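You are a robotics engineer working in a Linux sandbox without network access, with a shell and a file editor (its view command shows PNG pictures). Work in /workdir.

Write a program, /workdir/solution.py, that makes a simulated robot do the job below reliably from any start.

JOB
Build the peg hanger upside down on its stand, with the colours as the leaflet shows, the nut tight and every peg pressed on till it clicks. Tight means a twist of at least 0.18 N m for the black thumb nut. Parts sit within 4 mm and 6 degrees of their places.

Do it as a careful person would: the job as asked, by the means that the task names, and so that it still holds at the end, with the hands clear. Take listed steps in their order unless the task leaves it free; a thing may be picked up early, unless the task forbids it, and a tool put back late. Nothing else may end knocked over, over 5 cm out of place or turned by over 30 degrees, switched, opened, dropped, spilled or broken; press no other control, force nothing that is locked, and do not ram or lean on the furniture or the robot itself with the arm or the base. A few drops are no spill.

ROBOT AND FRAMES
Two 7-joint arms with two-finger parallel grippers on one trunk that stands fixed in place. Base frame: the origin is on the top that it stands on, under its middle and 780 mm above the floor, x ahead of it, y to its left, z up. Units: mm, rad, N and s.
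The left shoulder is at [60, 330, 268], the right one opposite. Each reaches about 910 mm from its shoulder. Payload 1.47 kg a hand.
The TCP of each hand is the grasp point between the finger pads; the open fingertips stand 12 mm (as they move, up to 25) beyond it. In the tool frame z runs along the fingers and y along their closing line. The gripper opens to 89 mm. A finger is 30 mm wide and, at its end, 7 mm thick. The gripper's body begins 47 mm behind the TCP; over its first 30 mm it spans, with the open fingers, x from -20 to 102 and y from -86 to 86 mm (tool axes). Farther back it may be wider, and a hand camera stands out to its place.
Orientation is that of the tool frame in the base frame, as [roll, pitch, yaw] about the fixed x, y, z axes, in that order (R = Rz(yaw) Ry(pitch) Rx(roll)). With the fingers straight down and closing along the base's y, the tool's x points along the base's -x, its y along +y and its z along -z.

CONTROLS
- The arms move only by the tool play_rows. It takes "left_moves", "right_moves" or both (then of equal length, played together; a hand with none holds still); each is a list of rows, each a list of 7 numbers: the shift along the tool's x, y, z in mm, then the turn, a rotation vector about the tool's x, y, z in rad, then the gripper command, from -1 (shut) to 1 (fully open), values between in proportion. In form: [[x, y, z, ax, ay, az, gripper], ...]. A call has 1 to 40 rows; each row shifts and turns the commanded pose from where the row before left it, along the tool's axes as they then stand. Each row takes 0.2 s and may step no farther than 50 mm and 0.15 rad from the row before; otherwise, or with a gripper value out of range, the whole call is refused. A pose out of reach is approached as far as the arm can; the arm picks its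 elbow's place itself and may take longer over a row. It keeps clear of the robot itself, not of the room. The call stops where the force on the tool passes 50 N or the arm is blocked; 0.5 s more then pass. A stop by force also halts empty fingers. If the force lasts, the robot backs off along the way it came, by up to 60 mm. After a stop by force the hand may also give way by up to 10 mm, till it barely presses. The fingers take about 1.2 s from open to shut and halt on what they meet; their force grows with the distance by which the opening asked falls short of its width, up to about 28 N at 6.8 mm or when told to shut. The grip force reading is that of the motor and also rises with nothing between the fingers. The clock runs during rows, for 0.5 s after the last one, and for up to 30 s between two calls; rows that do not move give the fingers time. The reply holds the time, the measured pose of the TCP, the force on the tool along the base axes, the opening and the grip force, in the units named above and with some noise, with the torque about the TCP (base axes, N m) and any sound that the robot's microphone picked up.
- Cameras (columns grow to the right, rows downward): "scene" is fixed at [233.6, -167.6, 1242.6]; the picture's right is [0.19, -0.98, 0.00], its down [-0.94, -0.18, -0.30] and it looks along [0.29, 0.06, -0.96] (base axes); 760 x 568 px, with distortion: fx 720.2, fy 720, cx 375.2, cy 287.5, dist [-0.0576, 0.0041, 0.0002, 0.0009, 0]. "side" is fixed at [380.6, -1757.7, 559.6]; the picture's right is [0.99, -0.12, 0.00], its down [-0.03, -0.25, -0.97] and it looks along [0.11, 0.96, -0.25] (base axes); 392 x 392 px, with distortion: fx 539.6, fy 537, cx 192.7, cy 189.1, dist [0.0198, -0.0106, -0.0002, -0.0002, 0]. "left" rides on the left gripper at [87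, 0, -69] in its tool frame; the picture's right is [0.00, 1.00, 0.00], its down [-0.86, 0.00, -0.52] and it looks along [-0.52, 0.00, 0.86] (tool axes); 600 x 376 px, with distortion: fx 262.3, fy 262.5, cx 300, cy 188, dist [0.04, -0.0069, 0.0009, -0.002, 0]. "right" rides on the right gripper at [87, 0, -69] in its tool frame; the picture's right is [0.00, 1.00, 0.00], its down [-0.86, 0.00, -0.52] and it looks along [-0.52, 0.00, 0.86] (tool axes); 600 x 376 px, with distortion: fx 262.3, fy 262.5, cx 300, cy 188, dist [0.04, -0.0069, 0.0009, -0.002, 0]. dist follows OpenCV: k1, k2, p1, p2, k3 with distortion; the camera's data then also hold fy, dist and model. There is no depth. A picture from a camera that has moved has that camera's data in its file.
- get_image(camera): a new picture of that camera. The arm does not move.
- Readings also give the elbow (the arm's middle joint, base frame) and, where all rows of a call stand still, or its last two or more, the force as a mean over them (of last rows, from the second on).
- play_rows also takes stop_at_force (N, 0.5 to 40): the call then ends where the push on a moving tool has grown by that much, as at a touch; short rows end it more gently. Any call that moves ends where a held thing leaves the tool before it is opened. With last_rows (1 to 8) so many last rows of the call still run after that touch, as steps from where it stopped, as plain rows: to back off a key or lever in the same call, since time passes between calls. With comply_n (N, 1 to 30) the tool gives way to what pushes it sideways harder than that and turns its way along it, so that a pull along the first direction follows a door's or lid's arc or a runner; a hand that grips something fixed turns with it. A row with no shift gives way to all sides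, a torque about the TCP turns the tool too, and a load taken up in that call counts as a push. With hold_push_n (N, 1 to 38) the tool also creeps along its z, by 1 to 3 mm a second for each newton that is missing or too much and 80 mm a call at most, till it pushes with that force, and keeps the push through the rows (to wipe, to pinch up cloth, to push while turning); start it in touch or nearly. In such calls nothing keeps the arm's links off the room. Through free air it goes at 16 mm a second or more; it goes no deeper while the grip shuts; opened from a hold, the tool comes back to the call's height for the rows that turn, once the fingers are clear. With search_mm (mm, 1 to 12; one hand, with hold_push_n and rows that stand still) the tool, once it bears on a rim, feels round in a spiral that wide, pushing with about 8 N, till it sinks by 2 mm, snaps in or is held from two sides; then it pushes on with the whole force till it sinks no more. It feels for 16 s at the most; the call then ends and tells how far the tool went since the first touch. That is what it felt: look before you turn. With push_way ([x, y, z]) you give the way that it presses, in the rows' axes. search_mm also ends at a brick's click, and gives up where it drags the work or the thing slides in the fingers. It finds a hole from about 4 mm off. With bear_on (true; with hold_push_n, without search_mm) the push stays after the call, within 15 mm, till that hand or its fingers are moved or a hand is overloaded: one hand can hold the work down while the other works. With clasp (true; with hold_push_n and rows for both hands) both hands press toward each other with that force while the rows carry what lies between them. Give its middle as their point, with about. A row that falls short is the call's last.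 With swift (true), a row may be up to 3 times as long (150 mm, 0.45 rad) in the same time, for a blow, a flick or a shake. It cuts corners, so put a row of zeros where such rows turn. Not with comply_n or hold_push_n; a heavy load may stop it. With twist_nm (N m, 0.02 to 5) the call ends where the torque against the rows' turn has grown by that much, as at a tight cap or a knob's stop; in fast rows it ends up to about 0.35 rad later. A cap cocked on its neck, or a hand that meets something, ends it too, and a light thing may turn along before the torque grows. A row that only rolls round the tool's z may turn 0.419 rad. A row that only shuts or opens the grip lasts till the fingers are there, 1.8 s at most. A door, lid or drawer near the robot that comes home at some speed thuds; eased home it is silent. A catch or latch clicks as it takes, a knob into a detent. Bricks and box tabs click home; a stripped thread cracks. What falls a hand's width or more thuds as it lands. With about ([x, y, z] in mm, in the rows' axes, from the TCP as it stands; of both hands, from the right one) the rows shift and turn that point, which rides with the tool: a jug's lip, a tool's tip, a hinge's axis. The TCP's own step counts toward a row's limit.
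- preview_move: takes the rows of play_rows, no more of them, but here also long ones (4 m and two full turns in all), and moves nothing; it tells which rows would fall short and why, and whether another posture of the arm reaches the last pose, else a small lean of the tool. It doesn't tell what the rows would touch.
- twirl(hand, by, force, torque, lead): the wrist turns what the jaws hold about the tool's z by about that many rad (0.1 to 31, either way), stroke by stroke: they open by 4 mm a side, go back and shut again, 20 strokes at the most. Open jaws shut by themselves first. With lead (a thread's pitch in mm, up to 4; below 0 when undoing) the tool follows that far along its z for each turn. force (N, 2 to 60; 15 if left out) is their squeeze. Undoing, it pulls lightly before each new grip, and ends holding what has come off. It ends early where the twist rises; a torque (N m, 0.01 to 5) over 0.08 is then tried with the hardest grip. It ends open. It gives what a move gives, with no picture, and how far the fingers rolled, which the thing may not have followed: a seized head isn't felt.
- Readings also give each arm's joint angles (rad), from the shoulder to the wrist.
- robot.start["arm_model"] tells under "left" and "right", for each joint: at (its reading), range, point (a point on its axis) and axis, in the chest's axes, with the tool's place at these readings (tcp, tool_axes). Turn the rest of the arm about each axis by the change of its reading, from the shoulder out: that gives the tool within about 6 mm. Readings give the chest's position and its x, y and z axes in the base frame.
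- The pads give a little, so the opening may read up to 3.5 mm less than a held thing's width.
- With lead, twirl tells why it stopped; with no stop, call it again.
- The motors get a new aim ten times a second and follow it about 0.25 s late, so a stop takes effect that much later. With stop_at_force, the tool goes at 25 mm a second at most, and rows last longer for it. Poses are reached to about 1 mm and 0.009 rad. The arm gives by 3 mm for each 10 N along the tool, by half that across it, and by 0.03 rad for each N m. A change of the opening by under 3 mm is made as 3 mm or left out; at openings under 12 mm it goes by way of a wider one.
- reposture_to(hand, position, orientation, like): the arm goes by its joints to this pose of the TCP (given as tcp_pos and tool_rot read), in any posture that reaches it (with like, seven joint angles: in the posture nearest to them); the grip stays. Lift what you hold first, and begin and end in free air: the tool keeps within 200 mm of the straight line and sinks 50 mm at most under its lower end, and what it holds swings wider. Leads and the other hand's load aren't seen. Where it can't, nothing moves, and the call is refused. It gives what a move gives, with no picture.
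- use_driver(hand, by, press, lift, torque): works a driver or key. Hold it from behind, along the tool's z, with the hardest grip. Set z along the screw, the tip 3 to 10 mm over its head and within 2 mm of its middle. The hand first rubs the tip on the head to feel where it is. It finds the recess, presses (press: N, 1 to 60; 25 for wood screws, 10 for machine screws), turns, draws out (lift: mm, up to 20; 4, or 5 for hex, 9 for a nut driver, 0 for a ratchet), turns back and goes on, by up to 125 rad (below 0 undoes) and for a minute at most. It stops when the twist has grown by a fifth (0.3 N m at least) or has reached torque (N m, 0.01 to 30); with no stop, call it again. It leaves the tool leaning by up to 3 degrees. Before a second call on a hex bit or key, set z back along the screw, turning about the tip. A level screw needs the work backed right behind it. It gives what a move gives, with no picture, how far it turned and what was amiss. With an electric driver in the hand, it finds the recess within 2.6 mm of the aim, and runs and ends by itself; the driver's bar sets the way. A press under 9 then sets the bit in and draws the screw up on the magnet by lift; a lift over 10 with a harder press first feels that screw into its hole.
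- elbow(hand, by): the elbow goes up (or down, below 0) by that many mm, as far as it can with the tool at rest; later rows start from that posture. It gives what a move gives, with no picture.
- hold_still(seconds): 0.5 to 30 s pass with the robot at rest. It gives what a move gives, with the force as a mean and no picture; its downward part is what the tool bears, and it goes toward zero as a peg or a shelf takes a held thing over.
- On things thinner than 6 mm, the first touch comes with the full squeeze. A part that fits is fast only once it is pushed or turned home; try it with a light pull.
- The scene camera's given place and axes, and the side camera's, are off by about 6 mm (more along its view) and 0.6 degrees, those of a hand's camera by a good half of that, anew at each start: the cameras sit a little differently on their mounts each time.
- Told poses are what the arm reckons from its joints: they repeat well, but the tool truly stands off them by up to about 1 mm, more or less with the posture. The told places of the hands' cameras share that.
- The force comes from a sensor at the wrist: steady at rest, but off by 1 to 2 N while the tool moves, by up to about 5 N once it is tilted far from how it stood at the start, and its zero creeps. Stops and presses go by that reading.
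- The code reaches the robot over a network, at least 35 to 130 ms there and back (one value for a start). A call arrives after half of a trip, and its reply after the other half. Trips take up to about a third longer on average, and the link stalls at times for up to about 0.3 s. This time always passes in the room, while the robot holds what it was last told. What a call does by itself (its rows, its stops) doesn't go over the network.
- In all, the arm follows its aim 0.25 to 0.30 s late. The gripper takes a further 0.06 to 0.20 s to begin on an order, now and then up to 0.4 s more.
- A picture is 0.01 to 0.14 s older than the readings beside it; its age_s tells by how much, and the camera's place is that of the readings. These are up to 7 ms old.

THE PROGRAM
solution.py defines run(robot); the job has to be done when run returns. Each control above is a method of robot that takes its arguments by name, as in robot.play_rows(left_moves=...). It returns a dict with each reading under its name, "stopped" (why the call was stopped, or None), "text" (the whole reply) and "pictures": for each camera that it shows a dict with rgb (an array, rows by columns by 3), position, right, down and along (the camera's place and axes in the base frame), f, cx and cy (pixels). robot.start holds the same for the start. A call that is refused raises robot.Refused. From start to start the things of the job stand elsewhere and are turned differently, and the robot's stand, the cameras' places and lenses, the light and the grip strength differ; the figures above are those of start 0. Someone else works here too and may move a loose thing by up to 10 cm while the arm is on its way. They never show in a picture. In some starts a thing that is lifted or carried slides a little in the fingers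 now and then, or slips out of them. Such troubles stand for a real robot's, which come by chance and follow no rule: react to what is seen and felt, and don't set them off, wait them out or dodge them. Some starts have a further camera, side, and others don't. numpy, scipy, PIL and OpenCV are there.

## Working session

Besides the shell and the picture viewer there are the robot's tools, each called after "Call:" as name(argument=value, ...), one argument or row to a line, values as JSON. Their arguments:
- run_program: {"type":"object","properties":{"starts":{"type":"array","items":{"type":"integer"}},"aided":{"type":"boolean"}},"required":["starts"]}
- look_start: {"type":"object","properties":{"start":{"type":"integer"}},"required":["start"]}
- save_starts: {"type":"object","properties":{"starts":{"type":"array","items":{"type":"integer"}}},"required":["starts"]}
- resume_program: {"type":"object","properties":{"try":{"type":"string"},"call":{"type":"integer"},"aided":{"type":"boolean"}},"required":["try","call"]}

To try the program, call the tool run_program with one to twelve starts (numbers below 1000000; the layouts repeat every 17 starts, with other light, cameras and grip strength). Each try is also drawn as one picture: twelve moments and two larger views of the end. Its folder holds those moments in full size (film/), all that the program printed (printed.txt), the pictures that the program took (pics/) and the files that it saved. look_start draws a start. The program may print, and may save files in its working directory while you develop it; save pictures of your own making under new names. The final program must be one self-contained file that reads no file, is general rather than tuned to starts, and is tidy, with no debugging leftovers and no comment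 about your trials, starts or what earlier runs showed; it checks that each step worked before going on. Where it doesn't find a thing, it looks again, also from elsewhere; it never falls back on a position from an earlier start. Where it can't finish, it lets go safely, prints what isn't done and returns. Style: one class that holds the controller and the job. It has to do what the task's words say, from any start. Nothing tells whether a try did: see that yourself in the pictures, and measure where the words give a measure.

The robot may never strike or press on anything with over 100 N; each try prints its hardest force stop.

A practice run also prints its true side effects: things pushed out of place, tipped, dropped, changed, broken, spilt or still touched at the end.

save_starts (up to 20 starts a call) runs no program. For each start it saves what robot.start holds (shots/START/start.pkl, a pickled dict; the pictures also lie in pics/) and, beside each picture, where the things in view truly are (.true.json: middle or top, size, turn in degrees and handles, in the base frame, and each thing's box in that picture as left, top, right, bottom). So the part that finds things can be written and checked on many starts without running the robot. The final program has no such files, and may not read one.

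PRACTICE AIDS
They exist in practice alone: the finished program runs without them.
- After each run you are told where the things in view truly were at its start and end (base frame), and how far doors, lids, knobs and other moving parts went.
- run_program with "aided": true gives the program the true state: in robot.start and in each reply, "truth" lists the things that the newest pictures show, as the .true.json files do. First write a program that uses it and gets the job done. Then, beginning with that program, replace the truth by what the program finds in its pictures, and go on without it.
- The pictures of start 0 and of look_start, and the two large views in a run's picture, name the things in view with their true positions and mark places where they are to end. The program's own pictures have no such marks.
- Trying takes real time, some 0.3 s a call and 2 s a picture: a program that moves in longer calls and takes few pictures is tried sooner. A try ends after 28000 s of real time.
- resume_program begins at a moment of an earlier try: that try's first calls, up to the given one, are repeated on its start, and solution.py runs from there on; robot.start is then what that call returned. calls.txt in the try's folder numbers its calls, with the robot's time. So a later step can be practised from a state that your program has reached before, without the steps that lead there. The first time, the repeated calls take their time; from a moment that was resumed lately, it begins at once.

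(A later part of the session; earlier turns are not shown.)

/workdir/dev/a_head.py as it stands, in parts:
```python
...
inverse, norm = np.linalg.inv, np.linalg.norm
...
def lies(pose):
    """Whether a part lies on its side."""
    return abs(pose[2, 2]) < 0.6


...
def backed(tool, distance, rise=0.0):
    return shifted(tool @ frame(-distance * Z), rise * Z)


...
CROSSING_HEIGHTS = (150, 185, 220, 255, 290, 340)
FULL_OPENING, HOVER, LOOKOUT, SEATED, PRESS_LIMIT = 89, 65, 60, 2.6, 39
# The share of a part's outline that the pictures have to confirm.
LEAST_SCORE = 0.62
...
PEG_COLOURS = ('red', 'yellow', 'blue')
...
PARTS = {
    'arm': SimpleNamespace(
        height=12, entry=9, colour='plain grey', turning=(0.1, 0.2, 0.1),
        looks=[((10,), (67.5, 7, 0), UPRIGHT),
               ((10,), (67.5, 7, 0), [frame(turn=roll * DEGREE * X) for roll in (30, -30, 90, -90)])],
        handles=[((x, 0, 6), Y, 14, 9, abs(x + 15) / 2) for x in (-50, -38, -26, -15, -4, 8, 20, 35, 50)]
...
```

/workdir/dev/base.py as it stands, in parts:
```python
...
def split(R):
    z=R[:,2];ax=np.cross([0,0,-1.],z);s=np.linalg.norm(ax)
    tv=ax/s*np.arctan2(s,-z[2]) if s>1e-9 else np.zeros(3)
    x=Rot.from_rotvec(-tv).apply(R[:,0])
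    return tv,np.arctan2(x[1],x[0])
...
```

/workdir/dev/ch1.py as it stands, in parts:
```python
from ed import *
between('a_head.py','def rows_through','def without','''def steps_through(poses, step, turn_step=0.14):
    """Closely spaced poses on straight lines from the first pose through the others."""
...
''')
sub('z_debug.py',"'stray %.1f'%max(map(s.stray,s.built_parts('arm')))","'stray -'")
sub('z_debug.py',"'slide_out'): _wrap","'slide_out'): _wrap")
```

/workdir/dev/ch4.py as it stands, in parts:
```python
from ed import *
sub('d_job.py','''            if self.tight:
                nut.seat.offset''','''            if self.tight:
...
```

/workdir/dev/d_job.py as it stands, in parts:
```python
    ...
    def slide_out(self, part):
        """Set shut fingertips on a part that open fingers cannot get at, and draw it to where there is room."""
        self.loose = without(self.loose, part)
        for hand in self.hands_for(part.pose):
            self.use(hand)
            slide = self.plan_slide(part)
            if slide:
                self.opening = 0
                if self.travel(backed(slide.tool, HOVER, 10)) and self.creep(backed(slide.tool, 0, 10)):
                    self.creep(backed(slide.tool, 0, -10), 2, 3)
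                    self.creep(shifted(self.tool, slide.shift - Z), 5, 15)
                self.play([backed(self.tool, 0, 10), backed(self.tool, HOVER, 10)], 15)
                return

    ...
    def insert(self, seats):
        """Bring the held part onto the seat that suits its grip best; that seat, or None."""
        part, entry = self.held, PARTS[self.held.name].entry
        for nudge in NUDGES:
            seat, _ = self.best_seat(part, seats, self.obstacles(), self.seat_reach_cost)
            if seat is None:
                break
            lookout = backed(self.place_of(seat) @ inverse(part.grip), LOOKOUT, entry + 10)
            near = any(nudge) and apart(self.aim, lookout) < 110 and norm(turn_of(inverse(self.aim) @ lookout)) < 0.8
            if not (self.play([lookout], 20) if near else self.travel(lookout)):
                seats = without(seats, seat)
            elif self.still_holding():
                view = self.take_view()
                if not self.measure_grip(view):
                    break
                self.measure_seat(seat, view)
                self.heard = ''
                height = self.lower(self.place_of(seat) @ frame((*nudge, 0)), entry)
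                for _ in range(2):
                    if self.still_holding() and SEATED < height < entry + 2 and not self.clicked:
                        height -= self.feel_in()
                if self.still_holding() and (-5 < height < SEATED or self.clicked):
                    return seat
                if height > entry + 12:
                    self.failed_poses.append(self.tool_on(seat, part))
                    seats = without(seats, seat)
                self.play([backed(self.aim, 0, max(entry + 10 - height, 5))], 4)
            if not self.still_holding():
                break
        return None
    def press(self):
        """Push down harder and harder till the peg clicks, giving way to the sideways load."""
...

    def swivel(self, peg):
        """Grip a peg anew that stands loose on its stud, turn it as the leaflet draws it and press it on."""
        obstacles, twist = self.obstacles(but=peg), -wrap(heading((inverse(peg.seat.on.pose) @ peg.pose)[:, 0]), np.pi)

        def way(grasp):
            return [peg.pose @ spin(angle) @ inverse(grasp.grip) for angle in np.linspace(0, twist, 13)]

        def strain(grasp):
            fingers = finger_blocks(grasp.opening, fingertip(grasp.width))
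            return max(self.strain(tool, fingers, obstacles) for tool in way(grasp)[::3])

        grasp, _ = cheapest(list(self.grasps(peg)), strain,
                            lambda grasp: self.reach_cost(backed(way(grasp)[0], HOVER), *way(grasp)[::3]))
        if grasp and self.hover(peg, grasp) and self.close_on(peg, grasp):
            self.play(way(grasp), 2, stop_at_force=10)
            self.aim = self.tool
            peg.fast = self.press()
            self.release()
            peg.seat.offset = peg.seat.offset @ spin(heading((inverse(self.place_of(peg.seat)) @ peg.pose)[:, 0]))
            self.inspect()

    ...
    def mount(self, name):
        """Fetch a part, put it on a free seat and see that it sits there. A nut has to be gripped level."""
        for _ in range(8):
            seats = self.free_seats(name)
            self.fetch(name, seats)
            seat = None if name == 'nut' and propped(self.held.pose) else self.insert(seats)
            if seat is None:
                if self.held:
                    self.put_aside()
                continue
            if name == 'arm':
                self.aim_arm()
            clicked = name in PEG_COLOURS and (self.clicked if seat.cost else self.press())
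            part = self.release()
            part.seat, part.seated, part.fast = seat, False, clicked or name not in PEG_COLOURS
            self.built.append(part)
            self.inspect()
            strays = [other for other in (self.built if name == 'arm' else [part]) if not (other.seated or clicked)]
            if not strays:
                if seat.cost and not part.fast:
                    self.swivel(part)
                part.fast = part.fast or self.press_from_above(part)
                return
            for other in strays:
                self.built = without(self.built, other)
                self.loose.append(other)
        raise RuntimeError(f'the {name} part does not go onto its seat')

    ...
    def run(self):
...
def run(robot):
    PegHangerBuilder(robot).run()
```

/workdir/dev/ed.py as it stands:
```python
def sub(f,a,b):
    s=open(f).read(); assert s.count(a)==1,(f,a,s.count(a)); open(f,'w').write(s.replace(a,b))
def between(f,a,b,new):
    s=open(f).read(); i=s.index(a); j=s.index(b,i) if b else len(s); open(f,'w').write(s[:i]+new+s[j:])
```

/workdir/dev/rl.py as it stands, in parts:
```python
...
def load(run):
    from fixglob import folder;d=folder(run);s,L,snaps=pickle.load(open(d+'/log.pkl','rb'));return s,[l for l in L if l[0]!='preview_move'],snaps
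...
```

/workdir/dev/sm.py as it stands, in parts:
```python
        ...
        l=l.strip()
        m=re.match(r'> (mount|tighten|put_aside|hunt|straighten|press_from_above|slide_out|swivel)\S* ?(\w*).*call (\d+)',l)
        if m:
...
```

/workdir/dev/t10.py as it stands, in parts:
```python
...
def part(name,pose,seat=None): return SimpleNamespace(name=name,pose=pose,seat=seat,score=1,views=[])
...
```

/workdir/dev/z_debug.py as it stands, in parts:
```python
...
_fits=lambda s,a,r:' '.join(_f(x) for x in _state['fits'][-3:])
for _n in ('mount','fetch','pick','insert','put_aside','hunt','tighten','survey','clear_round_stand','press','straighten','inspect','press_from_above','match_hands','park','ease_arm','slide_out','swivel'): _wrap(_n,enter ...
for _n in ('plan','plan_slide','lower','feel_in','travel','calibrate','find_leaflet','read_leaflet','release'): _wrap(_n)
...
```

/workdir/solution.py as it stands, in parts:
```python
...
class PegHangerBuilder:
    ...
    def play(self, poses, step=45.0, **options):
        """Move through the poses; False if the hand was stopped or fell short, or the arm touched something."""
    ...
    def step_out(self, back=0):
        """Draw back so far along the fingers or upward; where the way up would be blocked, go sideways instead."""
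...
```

```bash
cd /workdir/dev; python sm.py 046 | sed 's/STOP\[#\([0-9]*\)  the held thing left the tool[^]]*\]/SLIP#\1/g' | tr '|' '\n' | grep -E "^==|DROP|SLIP|SWIV|STOP|HUNT|NOCLICK|PUT_" | cut -c1-520
```

```text
== 046_start1000 The yellow part slipped out of the fingers. / The yellow part slipped out of the fingers. / The peg hanger is built. / calls 672 pics 123 time 1706.5 cpu 57
 yellow@292: DROP:cross TRAVELFAIL HUNT@306 L9 f6 f0 L3 f0 f0 L9 f6 f0 L3 f0 f0 snap19 
 yellow@428: thud-0 DROP:cross TRAVELFAIL HUNT@442 g(c98,p20) L1 snap20 
== 046_start1005 The yellow part slipped out of the fingers. / The blue part slipped out of the fingers. / The blue part slipped out of the fingers. / The peg hanger is built. / calls 596 pics 116 time 1383.0 cpu 70
 yellow@325: thud0 DROP:cross TRAVELFAIL HUNT@339 NG NG ~ NG NG SLIDE_OUT@345 ~ PICKFAIL HUNT@352 g(c82,p-44) off(0.90/0.93 d[-0.5, -0.4, 3.0]) L-1 snap26 
 blue@424: DROP:step_out PICKFAIL HUNT@437 L1 snap25 
 blue@471: DROP:step_out PICKFAIL HUNT@484 L1 snap25 
== 046_start1009 The yellow part slipped out of the fingers. / The yellow part slipped out of the fingers. / The peg hanger is built. / calls 658 pics 125 time 1577.1 cpu 65
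~ ~ ~ at stand [-2.22  0.25  1.05] PUT_ASIDE@64 L-0 
 yellow@327: DROP:cross TRAVELFAIL HUNT@341 DROP:cross TRAVELFAIL HUNT@359 L1 snap22 
 yellow@455: NG g(c296,p-70) PUT_ASIDE@465 L-1 ~ L0 SWIVEL@503 snap25 
== 046_start1012 The yellow part slipped out of the fingers. / The yellow part slipped out of the fingers. / The yellow part slipped out of the fingers. / The yellow part slipped out of the fingers. / The peg hanger is built. / calls 641 pics 124 time 1493.2 cpu 56
 yellow@303: thud0 SLIP#314 TRAVELFAIL HUNT@314 L3 f1 snap22 
 yellow@349: SLIP#360 TRAVELFAIL HUNT@360 thud0 DROP:cross TRAVELFAIL HUNT@378 NG g(c120,pt90) PUT_ASIDE@394 thud-0 DROP:cross TRAVELFAIL HUNT@398 ~ L1 snap18 
 yellow@434: NG g(c149,pt100) PUT_ASIDE@444 L-0 L1 SWIVEL@480 snap24 
== 046_start1022 The yellow part slipped out of the fingers. / The yellow part slipped out of the fingers. / The yellow part slipped out of the fingers. / The yellow part slipped out of the fingers. / The blue part slipped out of the fingers. / The peg hanger is built. / calls 751 pics 142 time 1844.6 cpu 114
 yellow@270: DROP:step_out PICKFAIL HUNT@283 L2 snap13 
 yellow@345: thud0 DROP:cross TRAVELFAIL HUNT@359 ~ NG g(c284,pt62) PUT_ASIDE@374 L0 ~ thud0 DROP:cross TRAVELFAIL HUNT@401 ~ NG NG ~ NG NG SLIDE_OUT@410 BAD[#416 -0.7 1.8 2.0 the left forearm leant on something, up to 25 N] PICKFAIL HUNT@416 ~ BAD[#417 -0.7 1.7 2.1 the left forearm leant on something, up to 25 N] NG NG ~ NG NG SLIDE_OUT@423 PICKFAIL HUNT@429 ~ NG NG ~ NG NG SLIDE_OUT@436 ~ PICKFAIL HUNT@443 NG g(c256,pt90) PUT_ASIDE@457 L-0 g(c82,p-44) L2 snap21 
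 yellow@497: g(c77,p-56) SLIP#508 PICKFAIL HUNT@508 g(c77,p-56) L7 snap2 f7 
 blue@636: DROP:cross TRAVELFAIL HUNT@650 NG g(c125,pt100) PUT_ASIDE@666 L0 ~ L2 SWIVEL@704 snap15 
== 046_start1023 The yellow part slipped out of the fingers. / The yellow part slipped out of the fingers. / The blue part slipped out of the fingers. / The peg hanger is built. / calls 726 pics 134 time 1760.2 cpu 116
~ ~ ~ at stand [-0.64  1.38  1.04] g(c90,p-0) PUT_ASIDE@64 L1 
 yellow@399: thud0 DROP:cross TRAVELFAIL HUNT@413 NG NG ~ NG NG SLIDE_OUT@420 PICKFAIL HUNT@426 NG NG ~ NG NG SLIDE_OUT@433 PICKFAIL HUNT@439 NG NG ~ NG NG SLIDE_OUT@445 PICKFAIL HUNT@452 NG NG ~ NG NG SLIDE_OUT@460 PICKFAIL HUNT@466 NG g(c232,pt90) DROP:step_out PICKFAIL HUNT@485 NG g(c180,pt90) PUT_ASIDE@501 L-0 ~ g(c82,p-44) L8 f7 snap18 
 blue@576: SLIP#586 PICKFAIL HUNT@586 L1 snap25 
== 046_start1029 The yellow part slipped out of the fingers. / The blue part slipped out of the fingers. / Stopped: the blue part could not be picked up. / Not done: 1 x blue not mounted, arms not lined up. / calls 1053 pics 268 time 2474.7 cpu 371
 yellow@358: DROP:cross TRAVELFAIL HUNT@372 NG g(c180,pt90) PUT_ASIDE@388 L0 L1 snap24 
 blue@503: thud0 DROP:cross TRAVELFAIL HUNT@517 ~ ~ L1 snap25 
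 blue@587: HUNT@587 ~ ~ L1 snap22 
 blue@662: HUNT@662 NG NG ~ NG NG SLIDE_OUT@669 ~ PICKFAIL HUNT@670 NG NG ~ NG NG SLIDE_OUT@678 PICKFAIL HUNT@684 NG NG ~ NG NG SLIDE_OUT@691 ~ PICKFAIL HUNT@692 NG NG ~ NG NG SLIDE_OUT@715 ~ PICKFAIL HUNT@716 NG NG ~ NG NG SLIDE_OUT@739 ~ PICKFAIL HUNT@740 NG NG ~ NG NG SLIDE_OUT@763 ~ PICKFAIL HUNT@764 NG NG ~ NG NG SLIDE_OUT@787 ~ PICKFAIL HUNT@788 NG NG ~ NG NG SLIDE_OUT@811 ~ PICKFAIL HUNT@812 NG NG ~ NG NG SLIDE_OUT@835 ~ PICKFAIL HUNT@836 NG NG ~ NG NG SLIDE_OUT@859 ~ PICKFAIL HUNT@860 NG NG ~ NG NG SLIDE_OU
== 046_start1032 The yellow part slipped out of the fingers. / The yellow part slipped out of the fingers. / The blue part slipped out of the fingers. / Stopped: no blue part is to be seen. / Not done: 1 x blue not mounted, arms not lined up. / calls 645 pics 135 time 1469.1 cpu 77
~ ~ ~ at stand [-0.28 -1.1   2.19] g(c33,p0) PUT_ASIDE@63 SLID(0.74/0.92 d[0.1, -0.7, -1.9]) L3 
 yellow@300: DROP:step_out PICKFAIL HUNT@313 thud-0 DROP:cross TRAVELFAIL HUNT@331 L1 snap19 
 blue@513: DROP:step_out PICKFAIL HUNT@526 L1 snap25 
 blue@563: g(c191,p-56) L1 STOP[#587  the force on the tool passed its limit at 50] thud, thud, thud, thud-1 NOCLICK NOTSIT:blue NOTSIT:blue PICKFAIL HUNT@602 ~ ~
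```

```bash
cd /workdir; awk '/> mount blue call 513/{p=1} p' runs/046_start1032/trace.txt | grep -v "= sits\|preview" | cut -c1-250 | sed -n '14,32p;62,135p'
```

```text
     #522 play_ t1206 l [680.9, 122.8, 82.5] F [0.2, 0.1, -0.5] w 12.2 j 0.4 0.7 -0.1 1.4 -0.1 0.9 1.2 
     #523 play_ t1208 l [678.1, 119.4, 104.5] F [0.6, 0.2, -0.5] w 12.2 j 0.4 0.7 -0.1 1.4 -0.1 0.9 1.2 
     #524 play_ t1209 l [673.8, 112.1, 105.1] F [0.3, 0.3, -0.6] w 22.1 j 0.5 0.7 -0.1 1.4 -0.1 1.0 1.2 
     #525 play_ t1210 l [673.5, 112.6, 135.1] F [0.5, 0.4, -0.7] w 0.0 j 0.5 0.7 -0.1 1.4 -0.1 1.0 1.2 
     #526 play_ t1210 l [673.5, 112.6, 134.8] F [0.4, 0.2, -0.6] w 0.0 j 0.5 0.7 -0.1 1.4 -0.1 1.0 1.2 
   DROP blue step_out T(674.0 113.4 132.6 y45.1 p10 r-0)
  < pick -> False  pic 105 0.2s
  > hunt blue T(674.0 113.4 132.6 y45.1 p10 r-0) call 526
     #527 play_ t1213 l [603.5, 136.4, 195.2] F [0.4, 0.1, -0.9] w 89.0 j 0.2 0.3 0.1 1.9 -0.1 0.8 0.0 
   = travel T(604.3 137.4 193.2 y-19.4 p10 r-0) -> True  pic 105 0.0s
   = find blue -> None blueP(724.8 167.2 7.7 y44.6 t0.0)s1.06 TRUE [725.0, 166.0, 39.0] y44.0 t0 d[ 0.2 -1.2  1.3] blueP(666.4 118.0 13.7 y-21.6 t90.0)s1.06 TRUE [655.0, 89.0, 15.0] y-21.0 t91 d[-0.4 -1.1  1.3] pic 106 1.9s
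     #529 play_ t1217 l [630.3, 168.7, 195.5] F [0.4, 0.0, -0.7] w 89.0 j 0.2 0.3 0.1 1.8 -0.0 0.9 0.0 
   = travel T(631.1 168.9 193.2 y-15.7 p10 r-0) -> True  pic 106 0.0s
   = find blue -> None blueP(724.7 167.0 7.7 y44.5 t0.0)s1.01 TRUE [725.0, 166.0, 39.0] y44.0 t0 d[ 0.3 -1.   1.3] blueP(666.2 118.1 13.7 y-21.4 t90.0)s1.04 TRUE [655.0, 89.0, 15.0] y-21.0 t91 d[-0.3 -1.1  1.3] pic 107 0.2s
  < hunt -> None  pic 107 2.2s
  > pick blueP(724.7 167.0 7.7 y44.5 t0.0)s1.01 [16] call 530
   = plan blueP(724.7 167.0 7.7 y44.5 t0.0)s1.01 -> grasp(c5 o26 T(-2.4 -0.0 59.9 y-0.0 p10 r-0))  pic 107 0.0s
     #531 play_ t1221 l [713.5, 156.3, 151.5] F [0.4, 0.3, -0.7] w 25.6 j 0.4 0.7 -0.1 1.2 -0.1 1.1 1.1 
     #532 play_ t1223 l [715.1, 156.7, 133.9] F [0.5, 0.2, -0.6] w 25.6 j 0.4 0.8 -0.1 1.3 -0.1 1.0 1.1 
    #553 play_ t1256 l [491.7, -166.6, 161.8] F [-1.4, 1.9, 19.6] w 12.2 j 0.5 0.6 0.4 1.5 -0.2 0.9 -0.6 
    #554 play_ t1257 l [491.7, -166.5, 161.5] F [-1.7, 2.0, 22.7] w 12.2 j 0.5 0.6 0.4 1.5 -0.2 0.9 -0.6 
    #555 play_ t1259 l [491.6, -166.1, 161.0] F [0.1, -0.1, 25.2] w 12.2 j 0.5 0.6 0.4 1.5 -0.2 0.9 -0.6 heard: snap
    #556 play_ t1261 l [491.7, -166.3, 161.4] F [0.7, -0.5, -2.3] w 12.2 j 0.5 0.6 0.4 1.4 -0.2 1.0 -0.6 
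 < press -> True  pic 110 0.0s
   #557 play_ t1262 l [491.4, -165.5, 162.3] F [0.5, -0.7, -0.7] w 24.0 j 0.5 0.6 0.4 1.4 -0.2 1.0 -0.6 
   #558 play_ t1264 l [491.5, -166.2, 182.5] F [0.6, -0.5, -0.7] w 24.0 j 0.5 0.6 0.4 1.4 -0.2 1.0 -0.6 
   #559 play_ t1265 l [491.3, -156.3, 236.4] F [0.5, -0.5, -0.7] w 24.0 j 0.5 0.6 0.4 1.3 -0.1 1.1 -0.7 
 = release -> blueP(491.8 -168.1 100.2 y-89.3 t0.0)s1.01  pic 110 0.0s
 > inspect call 559
    #560 play_ t1268 l [474.8, -55.3, 220.1] F [0.5, -0.5, -0.4] w 88.3 j 0.3 0.4 0.5 1.6 -0.2 1.2 -1.4 
  = travel T(475.1 -53.5 217.3 y-130.4 p0 r-0) -> True  pic 110 0.0s
    #562 play_ t1274 l [504.9, -21.6, 220.3] F [0.6, -0.2, -0.5] w 88.3 j 0.6 0.3 0.1 1.6 -0.0 1.2 1.6 
  = travel T(505.4 -19.7 217.3 y49.6 p0 r-0) -> True  pic 111 0.0s
  = measure_hanger [. .] -> None fit(P(490.3 -36.6 88.2 y88.9 t0.0) 0.70 n334) fit(P(489.6 -37.1 88.2 y89.0 t0.0) 0.92 n443) pic 112 0.2s
   skews [-2.6 -1.1  1.4 -0.5] stray - hub [-0.8  0.1] TRUE [(0, -3), (1, -1), (2, 1), (3, -1)] [-1.0]
 < inspect -> None  pic 112 0.6s
< mount -> None  pic 112 3.5s
> mount blue call 563
 > fetch blue [8] call 563
  > pick blueP(666.2 118.1 13.7 y-21.4 t90.0)s1.04 [8] call 563
   = plan blueP(666.2 118.1 13.7 y-21.4 t90.0)s1.04 -> grasp(c191 o21 T(0.0 29.8 12.4 y90.0 p-56 r0))  pic 112 0.3s
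     #564 play_ t1278 l [647.9, 71.4, 222.7] F [0.8, 1.8, -0.8] w 20.8 j 0.7 0.7 -0.1 1.1 -0.5 1.5 1.9 
     #565 play_ t1284 l [647.8, 70.6, 99.9] F [0.9, 1.6, -0.6] w 20.8 j 0.7 0.8 -0.1 1.3 -0.5 1.2 2.0 
   = travel T(648.4 72.7 97.3 y68.6 p34 r0) -> True  pic 112 0.0s
   = examine blue -> blueP(666.2 117.6 13.7 y-21.4 t90.0)s1.06 TRUE [655.0, 89.0, 15.0] y-21.0 t91 d[-0.3 -0.7  1.3] pic 113 0.1s
     #567 play_ t1285 l [650.1, 76.8, 91.2] F [0.8, 1.2, -0.6] w 20.8 j 0.7 0.9 -0.2 1.3 -0.5 1.2 2.0 
     #568 play_ t1287 l [657.0, 96.0, 60.8] F [0.6, 1.4, -0.4] w 20.8 j 0.7 0.9 -0.2 1.3 -0.5 1.1 2.0 
     #569 play_ t1290 l [661.9, 105.6, 46.0] F [0.8, 1.3, -0.7] w 20.8 j 0.6 0.9 -0.2 1.3 -0.5 1.1 2.0 
     #570 play_ t1291 l [661.8, 105.5, 46.0] F [0.6, 1.4, -0.7] w 14.7 j 0.6 0.9 -0.2 1.3 -0.5 1.1 2.0 
   = grip_confirmed -> True fit(T(-7.8 -0.4 31.6 y90.0 p-0 r56) 0.95 n39) pic 114 0.0s
     #572 play_ t1292 l [661.7, 105.8, 57.7] F [0.8, 1.3, -1.1] w 14.7 j 0.7 0.9 -0.2 1.3 -0.5 1.1 2.0 
     #573 play_ t1294 l [650.9, 77.8, 101.5] F [0.7, 1.4, -0.9] w 14.7 j 0.7 0.8 -0.2 1.3 -0.5 1.2 2.0 
  < pick -> True  pic 114 0.5s
 < fetch -> None  pic 114 0.6s
 > insert [8] call 573
    #574 play_ t1298 l [623.4, 41.2, 166.5] F [1.1, -0.9, -1.7] w 14.7 j -0.2 0.6 0.5 1.7 1.0 0.9 1.1 
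  = travel T(623.4 41.2 163.4 y89.2 p-56 r0) -> True  pic 114 0.0s
  = measure_grip . -> True 0.83 n34 0.91 n40 slid [-1.6 -0.1  0.3] now P(623.4 11.9 152.6 y-0.7 t0.4)TRUE [623.0, 10.0, 184.0] y-1.0 t0 d[-0.5 -2.1  1.4] pic 115 0.1s
  = measure_built armP(569.3 -37.2 87.8 y-1.0 t0.0)s1.02 -> True fit(P(569.3 -37.2 87.8 y-1.0 t0.0) 0.98 n94)TRUE [569.0, -39.0, 99.0] y-1.0 t0 d[-0.3 -1.8  1.2] pic 115 0.0s
    #576 play_ t1301 l [623.0, -8.8, 135.6] F [1.0, -0.7, -1.4] w 14.7 j -0.1 0.7 0.5 1.7 1.0 0.8 1.1 
    #577 play_ t1302 l [622.4, -9.5, 129.9] F [0.8, -0.9, -1.2] w 14.7 j -0.1 0.7 0.5 1.7 1.0 0.8 1.1 
    #578 play_ t1304 l [622.4, -8.7, 126.7] F [1.1, -1.0, -1.4] w 14.7 j -0.1 0.7 0.5 1.7 1.0 0.8 1.1 
    #579 play_ t1305 l [622.2, -9.2, 123.0] F [1.1, -1.0, -1.3] w 14.7 j -0.1 0.7 0.5 1.7 1.0 0.8 1.1 
    #580 play_ t1308 l [622.8, -8.2, 114.7] F [1.2, -0.9, -0.3] w 14.7 j -0.1 0.7 0.5 1.7 1.0 0.8 1.1 stopped in row 13 (left hand): touch
  = lower P(622.3 -38.1 99.8 y-1.0 t0.0) -> 0.69  pic 115 0.0s
 < insert -> seatP(622.3 -38.1 99.8 y-1.0 t0.0)  pic 115 0.2s
 > press call 580
    #581 play_ t1309 l [623.1, -8.6, 114.4] F [0.2, -0.3, 2.9] w 14.7 j -0.1 0.7 0.5 1.7 1.0 0.8 1.1 
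    #582 play_ t1310 l [623.4, -8.8, 114.1] F [-0.1, -0.1, 8.3] w 14.7 j -0.1 0.7 0.5 1.7 1.0 0.8 1.1 
    #583 play_ t1312 l [623.6, -8.9, 113.9] F [-0.5, 0.2, 12.3] w 14.7 j -0.1 0.7 0.5 1.7 1.0 0.8 1.1 
    #584 play_ t1313 l [623.6, -9.0, 113.7] F [0.3, 0.1, 15.8] w 14.7 j -0.1 0.7 0.5 1.7 1.0 0.8 1.0 
    #585 play_ t1314 l [623.9, -8.4, 112.4] F [-0.3, 1.4, 19.7] w 14.7 j -0.1 0.7 0.5 1.7 1.0 0.8 1.0 
    #586 play_ t1315 l [623.9, -8.1, 112.2] F [0.7, 0.6, 23.1] w 14.7 j -0.1 0.7 0.5 1.7 1.0 0.8 1.0 
    #587 play_ t1316 l [622.5, -6.1, 106.2] F [1.5, -0.5, -2.5] w 0.0 j -0.1 0.7 0.5 1.7 1.0 0.8 1.0 stops so far: 1, the hardest at 50 N | stopped in row 3 (left hand): the force on the tool passed its limit at 50 N (the readings are from after the 
    #588 play_ t1318 l [626.1, -8.9, 130.5] F [1.0, -0.9, -1.4] w 0.0 j -0.1 0.7 0.5 1.7 1.0 0.8 1.1 heard: thud, thud, thud, thud | stops so far: 1, the hardest at 50 N
 < press -> False  pic 115 0.0s
   #589 play_ t1319 l [626.2, -9.1, 130.8] F [1.1, -0.8, -1.6] w 26.9 j -0.1 0.7 0.5 1.7 1.0 0.8 1.1 stops so far: 1, the hardest at 50 N
   #590 play_ t1321 l [626.2, -9.2, 150.4] F [1.2, -1.0, -1.5] w 26.9 j -0.1 0.7 0.5 1.7 1.0 0.8 1.1 stops so far: 1, the hardest at 50 N
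   #591 play_ t1322 l [626.6, 37.4, 180.0] F [1.0, -1.0, -1.3] w 26.9 j -0.2 0.6 0.5 1.7 1.0 0.9 1.1 stops so far: 1, the hardest at 50 N
 = release -> blueP(625.9 -38.4 116.9 y-1.3 t1.4)s1.04  pic 115 0.0s
 > inspect call 591
    #592 play_ t1331 l [475.4, -54.7, 222.2] F [0.6, 0.1, -0.8] w 89.0 j 0.1 0.5 0.8 1.6 -0.4 1.2 -1.3 stops so far: 1, the hardest at 50 N
    #593 play_ t1332 l [474.5, -54.8, 219.5] F [0.6, -0.1, -0.6] w 89.0 j 0.1 0.4 0.8 1.6 -0.4 1.2 -1.3 stops so far: 1, the hardest at 50 N
  = travel T(475.1 -53.5 217.3 y-130.4 p0 r-0) -> True  pic 115 0.1s
    #595 play_ t1338 l [505.3, -21.0, 219.9] F [0.5, -0.1, -0.8] w 89.0 j 0.4 0.3 0.3 1.6 -0.1 1.2 1.6 stops so far: 1, the hardest at 50 N
  = travel T(505.4 -19.7 217.3 y49.6 p0 r-0) -> True  pic 116 0.0s
  = measure_hanger [. .] -> None fit(P(490.3 -36.6 88.2 y88.8 t0.0) 0.89 n409) fit(P(490.3 -36.9 88.2 y88.9 t0.0) 0.92 n424) pic 117 0.2s
    #597 play_ t1342 l [506.4, -52.7, 219.6] F [0.3, 0.1, -0.9] w 89.0 j 0.3 0.5 0.6 1.5 -0.3 1.2 0.2 stops so far: 1, the hardest at 50 N
  = travel T(507.2 -51.7 217.3 y-40.4 p0 r-0) -> True  pic 117 0.0s
    #599 play_ t1347 l [462.1, -34.6, 219.4] F [0.6, 0.0, -0.7] w 89.0 j 0.5 0.3 0.2 1.8 -0.1 1.1 2.5 stops so far: 1, the hardest at 50 N
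  = travel T(462.8 -33.7 217.3 y99.6 p0 r-0) -> True  pic 118 0.0s
  = measure_hanger [4] -> None fit(P(490.3 -36.6 88.2 y88.9 t0.0) 0.91 n777) fit(P(490.4 -36.9 88.2 y88.9 t0.0) 0.91 n782) pic 119 0.4s
   skews [-2.9 -1.2  1.3 -0.8] stray - hub [-0.1 -0.3] TRUE [(0, -3), (1, -1), (2, 1), (3, -1)] [-1.0]
```

```bash
cd /workdir; awk '/> mount yellow call 292/{p=1} /> mount yellow call 428/{p=0} p' runs/046_start1000/trace.txt | grep -v "= sits\|preview\|^ *#" | cut -c1-260 | head -70;  awk '/> mount yellow call 428/{p=1} p' runs/046_start1000/trace.txt | grep -v "preview\|^ *#" | cut -c1-260 | head -36
```

```text
> mount yellow call 292
 > fetch yellow [32] call 292
  > pick yellowP(640.5 81.7 8.4 y45.6 t0.0)s0.99 [32] call 292
   = plan yellowP(640.5 81.7 8.4 y45.6 t0.0)s0.99 -> grasp(c0 o26 T(-0.0 -0.0 60.1 y180.0 p-0 r-0))  pic 62 0.0s
   = travel T(640.5 81.7 133.4 y-134.4 p0 r0) -> True  pic 62 0.1s
   = examine yellow -> yellowP(640.5 81.1 8.7 y43.5 t0.0)s1.04 TRUE [640.0, 82.0, 39.0] y45.0 t0 d[-0.5  0.9  0.3] pic 63 0.0s
   = grip_confirmed -> True fit(T(-1.2 0.4 63.1 y-180.0 p-3 r0) 0.96 n26) pic 64 0.0s
  < pick -> True  pic 64 0.2s
 < fetch -> None  pic 64 0.4s
 > insert [32] call 302
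  DROP yellow cross T(623.6 82.2 180.2 y-136.6 p0 r-0)
  = travel T(494.9 37.3 239.5 y-91.7 p0 r-0) -> False  pic 64 0.0s
 < insert -> None  pic 64 0.0s
 > fetch yellow [32] call 306
  > hunt yellow T(623.6 82.2 180.2 y-136.6 p0 r-0) call 306
   = travel T(600.6 30.2 183.6 y66.3 p20 r-0) -> True  pic 64 0.0s
   = find yellow -> None yellowP(775.3 115.7 8.8 y40.3 t0.0)s1.06 TRUE [774.0, 116.0, 39.0] y45.0 t0 d[-1.3  0.3  0.2] yellowP(732.3 73.5 8.7 y43.5 t0.0)s1.03 TRUE [732.0, 74.0, 39.0] y44.0 t0 d[-0.3  0.5  0.3] yellowP(689.6 31.7 8.7 y47.2 t0.0)s1.02 TRUE [689
   = travel T(608.6 134.3 194.9 y-19.7 p10 r-0) -> True  pic 65 0.0s
   = find yellow -> None yellowP(690.0 31.7 8.7 y46.5 t0.0)s1.04 TRUE [689.0, 32.0, 39.0] y45.0 t0 d[-1.   0.3  0.3] yellowP(641.0 81.2 8.7 y43.6 t0.0)s0.96 TRUE [640.0, 82.0, 39.0] y44.0 t0 d[-1.   0.8  0.3] yellowP(732.4 73.6 8.7 y43.9 t0.0)s0.96 TRUE [732.0
  < hunt -> None  pic 66 2.2s
  > pick yellowP(641.0 81.2 8.7 y43.6 t0.0)s0.96 [32] call 310
   = plan yellowP(641.0 81.2 8.7 y43.6 t0.0)s0.96 -> grasp(c0 o26 T(0.0 -0.0 60.1 y180.0 p0 r-0))  pic 66 0.0s
   = travel T(641.0 81.2 133.7 y-136.4 p-0 r0) -> True  pic 66 0.0s
   = examine yellow -> yellowP(640.5 81.4 8.8 y43.3 t0.0)s0.99 TRUE [640.0, 82.0, 39.0] y44.0 t0 d[-0.5  0.6  0.2] pic 67 0.0s
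   = grip_confirmed -> True fit(T(-1.1 0.2 62.2 y-180.0 p-3 r0) 1.00 n27) pic 68 0.0s
  < pick -> True  pic 68 0.2s
 < fetch -> None  pic 68 2.5s
 > insert [32] call 320
  = travel T(494.8 36.7 238.6 y-91.7 p-0 r-0) -> True  pic 68 0.0s
  = measure_grip . -> True 0.89 n24 1.00 n27 slid [ 1.4 -0.  -2.8] now P(494.6 37.0 178.8 y88.0 t0.2)TRUE [494.0, 38.0, 209.0] y88.0 t0 d[-0.7  1.   0.3] pic 69 0.1s
  = measure_built armP(494.9 42.4 89.0 y88.3 t0.0)s1.05 -> True fit(P(494.9 42.4 89.0 y88.3 t0.0) 0.94 n65)TRUE [494.0, 43.0, 99.0] y88.0 t0 d[-0.9  0.6  0. ] pic 69 0.0s
  = lower P(494.7 37.4 101.0 y88.3 t0.0) -> 8.58  pic 69 0.0s
  = feel_in -> 5.50  pic 69 0.0s
  = feel_in -> 0.10  pic 69 0.0s
  = measure_grip . -> True 0.93 n26 0.96 n26 slid [ 1.1 -0.  -1. ] now P(494.8 37.3 179.2 y88.4 t0.4)TRUE [495.0, 38.0, 207.0] y88.0 t1 d[ 0.2  0.9 -2.2] pic 70 0.1s
  = measure_built armP(492.0 42.9 89.0 y89.3 t0.0)s1.05 -> True fit(P(492.0 42.9 89.0 y89.3 t0.0) 0.96 n66)TRUE [491.0, 44.0, 99.0] y90.0 t0 d[-1.   1.1  0. ] pic 70 0.0s
  = lower P(491.1 37.9 101.0 y89.3 t0.0) -> 3.07  pic 70 0.0s
  = feel_in -> 0.30  pic 70 0.0s
  = feel_in -> 0.10  pic 70 0.0s
  = measure_grip . -> True 0.93 n25 0.89 n25 slid [ 1.1  0.  -0.3] now P(491.4 37.6 179.5 y89.4 t0.1)TRUE [491.0, 38.0, 208.0] y89.0 t0 d[-0.3  0.4 -1.5] pic 71 0.1s
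  = measure_built armP(491.3 43.2 89.0 y90.0 t0.0)s1.05 -> True fit(P(491.3 43.2 89.0 y90.0 t0.0) 0.94 n66)TRUE [490.0, 44.0, 99.0] y90.0 t0 d[-1.3  0.8  0. ] pic 71 0.0s
  = lower P(492.1 38.2 101.0 y90.0 t0.0) -> 9.16  pic 71 0.0s
  = feel_in -> 6.40  pic 71 0.0s
  = feel_in -> 0.10  pic 71 0.0s
  = measure_grip . -> True 0.93 n25 1.00 n29 slid [ 1.2 -0.  -0.5] now P(491.4 38.3 179.9 y90.2 t0.4)TRUE [491.0, 39.0, 208.0] y90.0 t1 d[-0.6  0.5 -1.9] pic 72 0.1s
  = measure_built armP(493.4 43.5 89.0 y88.6 t0.0)s1.05 -> True fit(P(493.4 43.5 89.0 y88.6 t0.0) 0.94 n65)TRUE [492.0, 44.0, 99.0] y88.0 t0 d[-1.4  0.5  0. ] pic 72 0.0s
  = lower P(493.3 39.7 101.0 y88.6 t0.0) -> 2.76  pic 72 0.0s
  = feel_in -> 0.10  pic 72 0.0s
  = feel_in -> 0.30  pic 72 0.0s
 < insert -> seatP(493.2 38.5 101.0 y88.6 t0.0)  pic 72 0.9s
 > press call 359
 < press -> True  pic 72 0.0s
 = release -> yellowP(487.7 39.2 102.1 y87.7 t1.2)s0.96  pic 72 0.0s
 > inspect call 365
  = travel T(475.9 -56.3 218.7 y-130.5 p0 r-0) -> True  pic 72 0.0s
  = travel T(506.9 -19.6 218.7 y49.5 p0 r-0) -> True  pic 73 0.0s
  = measure_hanger [. .] -> None fit(P(491.4 -37.9 89.2 y90.5 t0.0) 0.68 n556) fit(P(491.2 -37.2 89.2 y90.6 t0.0) 0.79 n645) pic 74 0.2s
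   skews [3.8 1.4 1.6 1.6] stray - hub [0.4 0.7] TRUE [(0, 4), (1, 1), (2, 1), (3, 1)] [0.0]
 < inspect -> None  pic 74 0.5s
< mount -> None  pic 74 4.4s
> mount yellow call 369
 > fetch yellow [24] call 369
  > pick yellowP(690.0 31.7 8.7 y46.5 t0.0)s1.04 [24] call 369
   = plan yellowP(690.0 31.7 8.7 y46.5 t0.0)s1.04 -> grasp(c10 o26 T(-4.8 -0.0 59.2 y-0.0 p20 r-0))  pic 74 0.0s
   = travel T(671.4 12.1 129.0 y46.5 p20 r0) -> True  pic 74 0.0s
   = examine yellow -> yellowP(691.0 31.7 8.7 y44.6 t0.0)s1.06 TRUE [689.0, 32.0, 39.0] y45.0 t0 d[-2.   0.3  0.3] pic 75 0.0s
   = grip_confirmed -> True fit(T(-17.5 -0.0 56.7 y0.0 p21 r0) 0.64 n9) pic 76 0.0s
  < pick -> True  pic 76 0.2s
 < fetch -> None  pic 76 0.3s
 > insert [24] call 379
> mount yellow call 428
 > fetch yellow [8] call 428
  > pick yellowP(775.3 115.7 8.8 y40.1 t0.0)s1.06 [8] call 428
   = plan yellowP(775.3 115.7 8.8 y40.1 t0.0)s1.06 -> grasp(c14 o26 T(-6.6 0.0 58.4 y0.0 p28 r-0))  pic 84 0.0s
   = travel T(746.9 91.8 124.6 y40.1 p28 r0) -> True  pic 84 0.0s
   = examine yellow -> yellowP(775.4 115.5 8.7 y44.7 t0.0)s1.06 TRUE [774.0, 117.0, 39.0] y45.0 t0 d[-1.4  1.5  0.3] pic 85 0.0s
   = grip_confirmed -> True fit(T(-23.1 -0.0 53.8 y0.0 p28 r-0) 1.00 n14) pic 86 0.0s
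  < pick -> True  pic 86 0.2s
 < fetch -> None  pic 86 0.2s
 > insert [8] call 438
  DROP yellow cross T(598.5 -32.7 233.5 y12.3 p29 r-0)
  = travel T(532.9 -35.8 230.8 y1.8 p28 r-0) -> False  pic 86 0.0s
 < insert -> None  pic 86 0.0s
 > fetch yellow [8] call 442
  > hunt yellow T(598.5 -32.7 233.5 y12.3 p29 r-0) call 442
   = travel T(558.5 -5.6 194.0 y-34.0 p25 r-0) -> True  pic 86 0.0s
   = find yellow -> None  pic 87 1.5s
   = travel T(560.8 -112.4 179.0 y-41.5 p25 r-0) -> True  pic 87 0.0s
   = find yellow -> None yellowP(597.6 -13.9 8.7 y20.8 t0.0)s0.92 TRUE [596.0, -13.0, 39.0] y10.0 t0 d[-1.6  0.9  0.3] pic 88 0.3s
  < hunt -> None  pic 88 1.9s
  > pick yellowP(597.6 -13.9 8.7 y20.8 t0.0)s0.92 [8] call 448
   = plan yellowP(597.6 -13.9 8.7 y20.8 t0.0)s0.92 -> grasp(c98 o21 T(0.0 11.4 52.9 y-90.0 p20 r-0))  pic 88 0.3s
   = travel T(585.7 17.5 122.8 y-69.2 p20 r-0) -> True  pic 88 0.0s
   = examine yellow -> yellowP(597.1 -13.9 8.8 y10.0 t0.0)s1.01 TRUE [596.0, -13.0, 39.0] y10.0 t0 d[-1.1  0.9  0.2] pic 89 0.0s
   = grip_confirmed -> True fit(T(-7.5 0.0 53.8 y-90.0 p0 r20) 0.00 n0) pic 90 0.0s
  < pick -> True  pic 90 0.4s
 < fetch -> None  pic 90 2.6s
 > insert [8] call 458
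  = travel T(566.3 -2.7 228.6 y-88.2 p20 r-0) -> True  pic 90 0.0s
  = measure_grip . -> True 0.95 n21 0.95 n20 slid [0. 0. 0.] now P(566.7 -13.1 176.1 y1.6 t0.3)TRUE [567.0, -13.0, 206.0] y2.0 t0 d[ 0.2  0.2 -0.1] pic 91 0.1s
  = measure_built armP(571.8 -35.0 89.2 y2.0 t0.0)s0.98 -> True fit(P(571.8 -35.0 89.2 y2.0 t0.0) 0.98 n113)TRUE [571.0, -34.0, 99.0] y2.0 t0 d[-0.8  1.  -0.2] pic 91 0.0s
  = lower P(566.8 -35.1 101.2 y2.0 t0.0) -> 0.88  pic 91 0.0s
 < insert -> seatP(566.8 -35.1 101.2 y2.0 t0.0)  pic 91 0.2s
 > press call 465
 < press -> True  pic 91 0.0s
 = release -> yellowP(566.2 -35.0 100.9 y2.1 t0.3)s0.92  pic 91 0.0s
```

```bash
cd /workdir; grep -n "^ *#41[0-7] \|plan_slide\|> slide_out" runs/046_start1022/trace.txt | cut -c1-240 | head -14; grep -n "> pick yellow" runs/046_start1022/trace.txt | cut -c1-120 | sed -n 3,9p; echo; grep -l "leant" runs/03[6-9]*/trace.txt runs/04*/trace.txt
python - <<'E'
import glob,re,collections
H=collections.defaultdict(list)
for f in glob.glob('/workdir/runs/04[0-6]*/trace.txt')+glob.glob('/workdir/runs/03[6-9]*/trace.txt'):
    name=None;h=None;ins=False;felt=0
    for l in open(f):
        l=l.strip()
        if l.startswith('> mount'): name=l.split()[2]
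        if l.startswith('> insert'): ins=True;h=None
        if ins and name in('red','yellow','blue'):
            if l.startswith('= lower'):
                if h is not None: H['retry'].append((round(h,1),felt,f.split('/')[-2]))
                h=float(l.split('-> ')[1].split()[0]);felt=0
            if l.startswith('= feel_in'): h-=float(l.split('-> ')[1].split()[0]);felt+=1
            if l.startswith('< insert') and h is not None: H['ok' if 'seat' in l else 'none'].append(round(h,1))
        if l.startswith('< insert'): ins=False
import numpy as np
print(len(H['ok']),np.percentile(H['ok'],[0,5,50,95,99,100]));print(H['retry']);print(H['none'])
E
```

```text
753:      #410 play_ t1040 r [500.1, -530.6, 408.2] F [0.3, 0.3, 0.4] w 88.9 j -0.4 0.1 -0.0 1.5 -0.0 1.6 0.0 
758:   > slide_out yellowP(535.9 -68.9 8.1 y57.6 t0.0)s0.82 call 410
759:    = plan_slide yellowP(535.9 -68.9 8.1 y57.6 t0.0)s0.82 -> slide(c92 T(533.8 -72.5 96.4 y60.0 p40 r-0) [ -0. -30.   0.])  pic 86 10.4s
760:      #411 play_ t1057 l [515.7, -107.9, 254.6] F [-0.8, 0.2, -0.5] w 0.0 j 0.9 0.8 0.2 1.0 -0.8 1.7 2.2 
761:      #412 play_ t1062 l [513.4, -107.7, 156.7] F [-0.9, 0.0, -0.3] w 0.0 j 0.9 0.9 0.2 0.9 -0.7 1.7 2.2 
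763:      #413 play_ t1066 l [534.6, -72.1, 107.0] F [-0.8, -0.2, -0.3] w 0.0 j 0.8 0.9 0.2 1.2 -0.8 1.5 2.2 
764:      #414 play_ t1068 l [534.6, -72.3, 96.8] F [-0.8, 0.0, 0.1] w 0.0 j 0.8 0.9 0.2 1.2 -0.7 1.5 2.2 stopped in row 9 (left hand): touch
765:      #415 play_ t1070 l [534.6, -102.2, 96.2] F [-0.8, -0.2, -0.3] w 0.0 j 0.9 1.0 0.1 0.9 -0.7 1.6 2.2 
766:      #416 play_ t1072 l [515.5, -137.2, 160.9] F [-0.8, 0.0, -0.2] w 0.0 j 1.0 1.2 0.1 0.4 -0.7 1.8 2.0 the left forearm leant on something, up to 25 N
771:      #417 play_ t1074 l [514.3, -118.0, 156.3] F [-0.7, -0.1, 0.0] w 74.5 j 1.0 1.0 0.1 0.8 -0.7 1.7 2.1 the left forearm leant on something, up to 25 N
791:   > slide_out yellowP(536.5 -69.2 8.2 y67.8 t0.0)s0.87 call 423
792:    = plan_slide yellowP(536.5 -69.2 8.2 y67.8 t0.0)s0.87 -> slide(c62 T(534.4 -72.8 96.4 y60.0 p40 r-0) [ 27.72 -11.48   0.  ])  pic 88 10.5s
824:   > slide_out yellowP(542.9 -69.5 14.1 y88.8 t90.0)s0.98 call 436
825:    = plan_slide yellowP(542.9 -69.5 14.1 y88.8 t90.0)s0.98 -> None  pic 90 0.2s
574:  > pick yellowP(688.6 32.2 8.1 y46.4 t0.0)s1.00 [24] call 315
633:  > pick yellowP(731.2 73.9 8.0 y44.2 t0.0)s1.03 [16] call 345
665:  > pick yellowP(573.3 -97.5 14.1 y176.6 t90.0)s1.06 [16] call 363
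704:  > pick yellowP(774.5 115.1 8.2 y41.6 t0.0)s1.06 [16] call 385
749:  > pick yellowP(535.9 -68.9 8.1 y57.6 t0.0)s0.82 [16] call 409
782:  > pick yellowP(536.5 -69.2 8.2 y67.8 t0.0)s0.87 [16] call 422
815:  > pick yellowP(542.9 -69.5 14.1 y88.8 t90.0)s0.98 [16] call 435

runs/046_start1022/trace.txt
527 [-4.8   0.2   0.9   1.87  2.4   2.6 ]
[(3.2, 2, '040_start1002'), (3.1, 2, '040_start1002'), (3.5, 2, '042_start1016'), (2.7, 2, '042_start1016'), (3.0, 2, '046_start1000'), (2.7, 2, '046_start1000'), (2.7, 2, '046_start1000'), (7.9, 2, '038_start332'), (4.0, 2, '038_start332')]
[]
```

```bash
cd /workdir/dev; python - <<'E'
from ed import *
f='d_job.py'
sub(f,'''    def swivel(self, peg):
        """Grip a peg anew that stands loose on its stud, turn it as the leaflet draws it and press it on."""
''','''    def regrip_and_press(self, peg):
        """Grip a peg anew that stands loose on its stud, turn it as the leaflet draws it and press it on."""
''')
sub(f,'''            clicked = name in PEG_COLOURS and (self.clicked if seat.cost else self.press())
''','''            awkward = seat.cost or inverse(self.held.grip)[2, 3] < PARTS[name].height / 2
            clicked = name in PEG_COLOURS and (self.clicked if awkward else self.press())
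''')
sub(f,'''                if seat.cost and not part.fast:
                    self.swivel(part)
''','''                if awkward and not part.fast:
                    self.regrip_and_press(part)
''')
sub(f,'''        """Fetch a part, put it on a free seat and see that it sits there. A nut has to be gripped level."""
''','''        """Fetch a part, put it on a free seat and see that it sits there.

        A nut has to be gripped level. A peg is not pressed while it is turned askew or held by its tapered socket.
        """
''')
sub(f,'''        part, entry = self.held, PARTS[self.held.name].entry
''','''        part, entry = self.held, PARTS[self.held.name].entry
        highest = SEATED + PEG_SLACK * (part.name in PEG_COLOURS)
''')
sub(f,"(-5 < height < SEATED or self.clicked)","(-5 < height < highest or self.clicked)")
sub(f,'''                self.play([backed(self.tool, 0, 10), backed(self.tool, HOVER, 10)], 15)
''','''                self.play([backed(self.tool, 0, 10)], 15)
                self.step_out(HOVER)
''')
sub('a_head.py','''FULL_OPENING, HOVER, LOOKOUT, SEATED, PRESS_LIMIT = 89, 65, 60, 2.6, 39
''','''FULL_OPENING, HOVER, LOOKOUT, PRESS_LIMIT = 89, 65, 60, 39
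# How high over its seat a part counts as down, and how much higher a peg may stay before it is pressed.
SEATED, PEG_SLACK = 2.6, 1.0
''')
sub('z_debug.py',"'swivel')","'regrip_and_press')")
sub('sm.py',"slide_out|swivel)","slide_out|swivel|regrip)")
E
cat > p_socket.py <<'E'
def probe(b):
    PARTS_h={c:PARTS[c].handles for c in PEG_COLOURS}
    g=b.plan
    def plan(part,seats=()):
        if part.name in PEG_COLOURS and seats and lies(part.pose):
            PARTS[part.name].handles=PARTS_h[part.name][3:]
            r=g(part,seats); PARTS[part.name].handles=PARTS_h[part.name]
            if r: return r
        return g(part,seats)
    b.plan=plan
    b.run()
E
python - <<'E'
import pickle
for r in ('046_start1032','046_start1022'):
    s,L,snaps=pickle.load(open(f'/workdir/runs/{r}/log.pkl','rb')); print(r,sorted(snaps))
E
python mk.py 046_start1032 563; grep -c "_doom" ../solution.py
```

```text
046_start1032 [74, 101, 134, 159, 185, 211, 236, 269, 300, 364, 394, 423, 453, 483, 513, 563]
046_start1022 [52, 77, 102, 131, 156, 181, 205, 238, 270, 315, 345, 497, 545, 574, 606, 636, 722]
1846 ../solution.py
snapshots [74, 101, 134, 159, 185, 211, 236, 269, 300, 364, 394, 423, 453, 483, 513, 563]
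resume at call 605
0
```

Call:
resume_program(
  try="046_start1032",
  call=605,
  aided=true,
)

```text
start 1032: the program ran to its end; ended at 1682 s after 197 calls; force stops 0; side effects: none; picture: runs/047_start1032/film.png
truly, at the start (base frame, mm): grey hanger arm middle [445.0, -113.0, 19.0], turned 164.0 degrees; grey hanger arm middle [291.0, -184.0, 19.0], turned 45.0 degrees; grey hanger arm middle [326.0, -220.0, 19.0], turned 45.0 degrees; grey hanger arm middle [299.0, -325.0, 19.0], turned -152.0 degrees; green clamp disc middle [367.0, -374.0, 13.0], turned -12.0 degrees; black thumb nut middle [524.0, -198.0, 16.0], turned -67.0 degrees; yellow swivel peg middle [689.0, 32.0, 39.0], turned 45.0 degrees; yellow swivel peg middle [732.0, 74.0, 39.0], turned 44.0 degrees; yellow swivel peg middle [774.0, 117.0, 39.0], turned 45.0 degrees; yellow swivel peg middle [640.0, 82.0, 39.0], turned 45.0 degrees; blue swivel peg middle [682.0, 124.0, 39.0], turned 45.0 degrees; blue swivel peg middle [725.0, 166.0, 39.0], turned 44.0 degrees; blue swivel peg middle [590.0, 132.0, 39.0], turned 45.0 degrees; blue swivel peg middle [633.0, 174.0, 39.0], turned 45.0 degrees; red swivel peg middle [676.0, 216.0, 39.0], turned 45.0 degrees; spray nozzle middle [404.0, 641.0, 199.0], turned to 90.0 degrees (shut 0.0, open 90.0)
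truly, at the end (base frame, mm): grey hanger arm middle [489.0, -117.0, 99.0], turned -90.0 degrees; grey hanger arm middle [409.0, -37.0, 99.0], turned 179.0 degrees; grey hanger arm middle [569.0, -39.0, 99.0], turned -1.0 degrees; grey hanger arm middle [491.0, 42.0, 99.0], turned 89.0 degrees; green clamp disc middle [489.0, -38.0, 105.0], turned -160.0 degrees; black thumb nut middle [490.0, -38.0, 115.0], turned 70.0 degrees; yellow swivel peg middle [414.0, -37.0, 131.0], turned 0.0 degrees; yellow swivel peg middle [489.0, -112.0, 131.0], turned -90.0 degrees; yellow swivel peg middle [564.0, -39.0, 131.0], turned 0.0 degrees; yellow swivel peg middle [491.0, 37.0, 131.0], turned 89.0 degrees; blue swivel peg middle [622.0, -40.0, 131.0], turned 0.0 degrees; blue swivel peg middle [489.0, -170.0, 131.0], turned -90.0 degrees; blue swivel peg middle [356.0, -36.0, 131.0], turned 179.0 degrees; blue swivel peg middle [492.0, 95.0, 131.0], turned 90.0 degrees; red swivel peg middle [490.0, -38.0, 154.0], turned 43.0 degrees; spray head middle [418.0, 593.0, 111.0], turned -73.0 degrees
truly, parts that move: spray nozzle turns from 0 (shut) to 90 (open) degrees: 90 at the start, 90 to 90 on the way, 90 at the end
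Not done: arms not lined up.
calls 747 pics 27 time 1681.5 cpu 11
```

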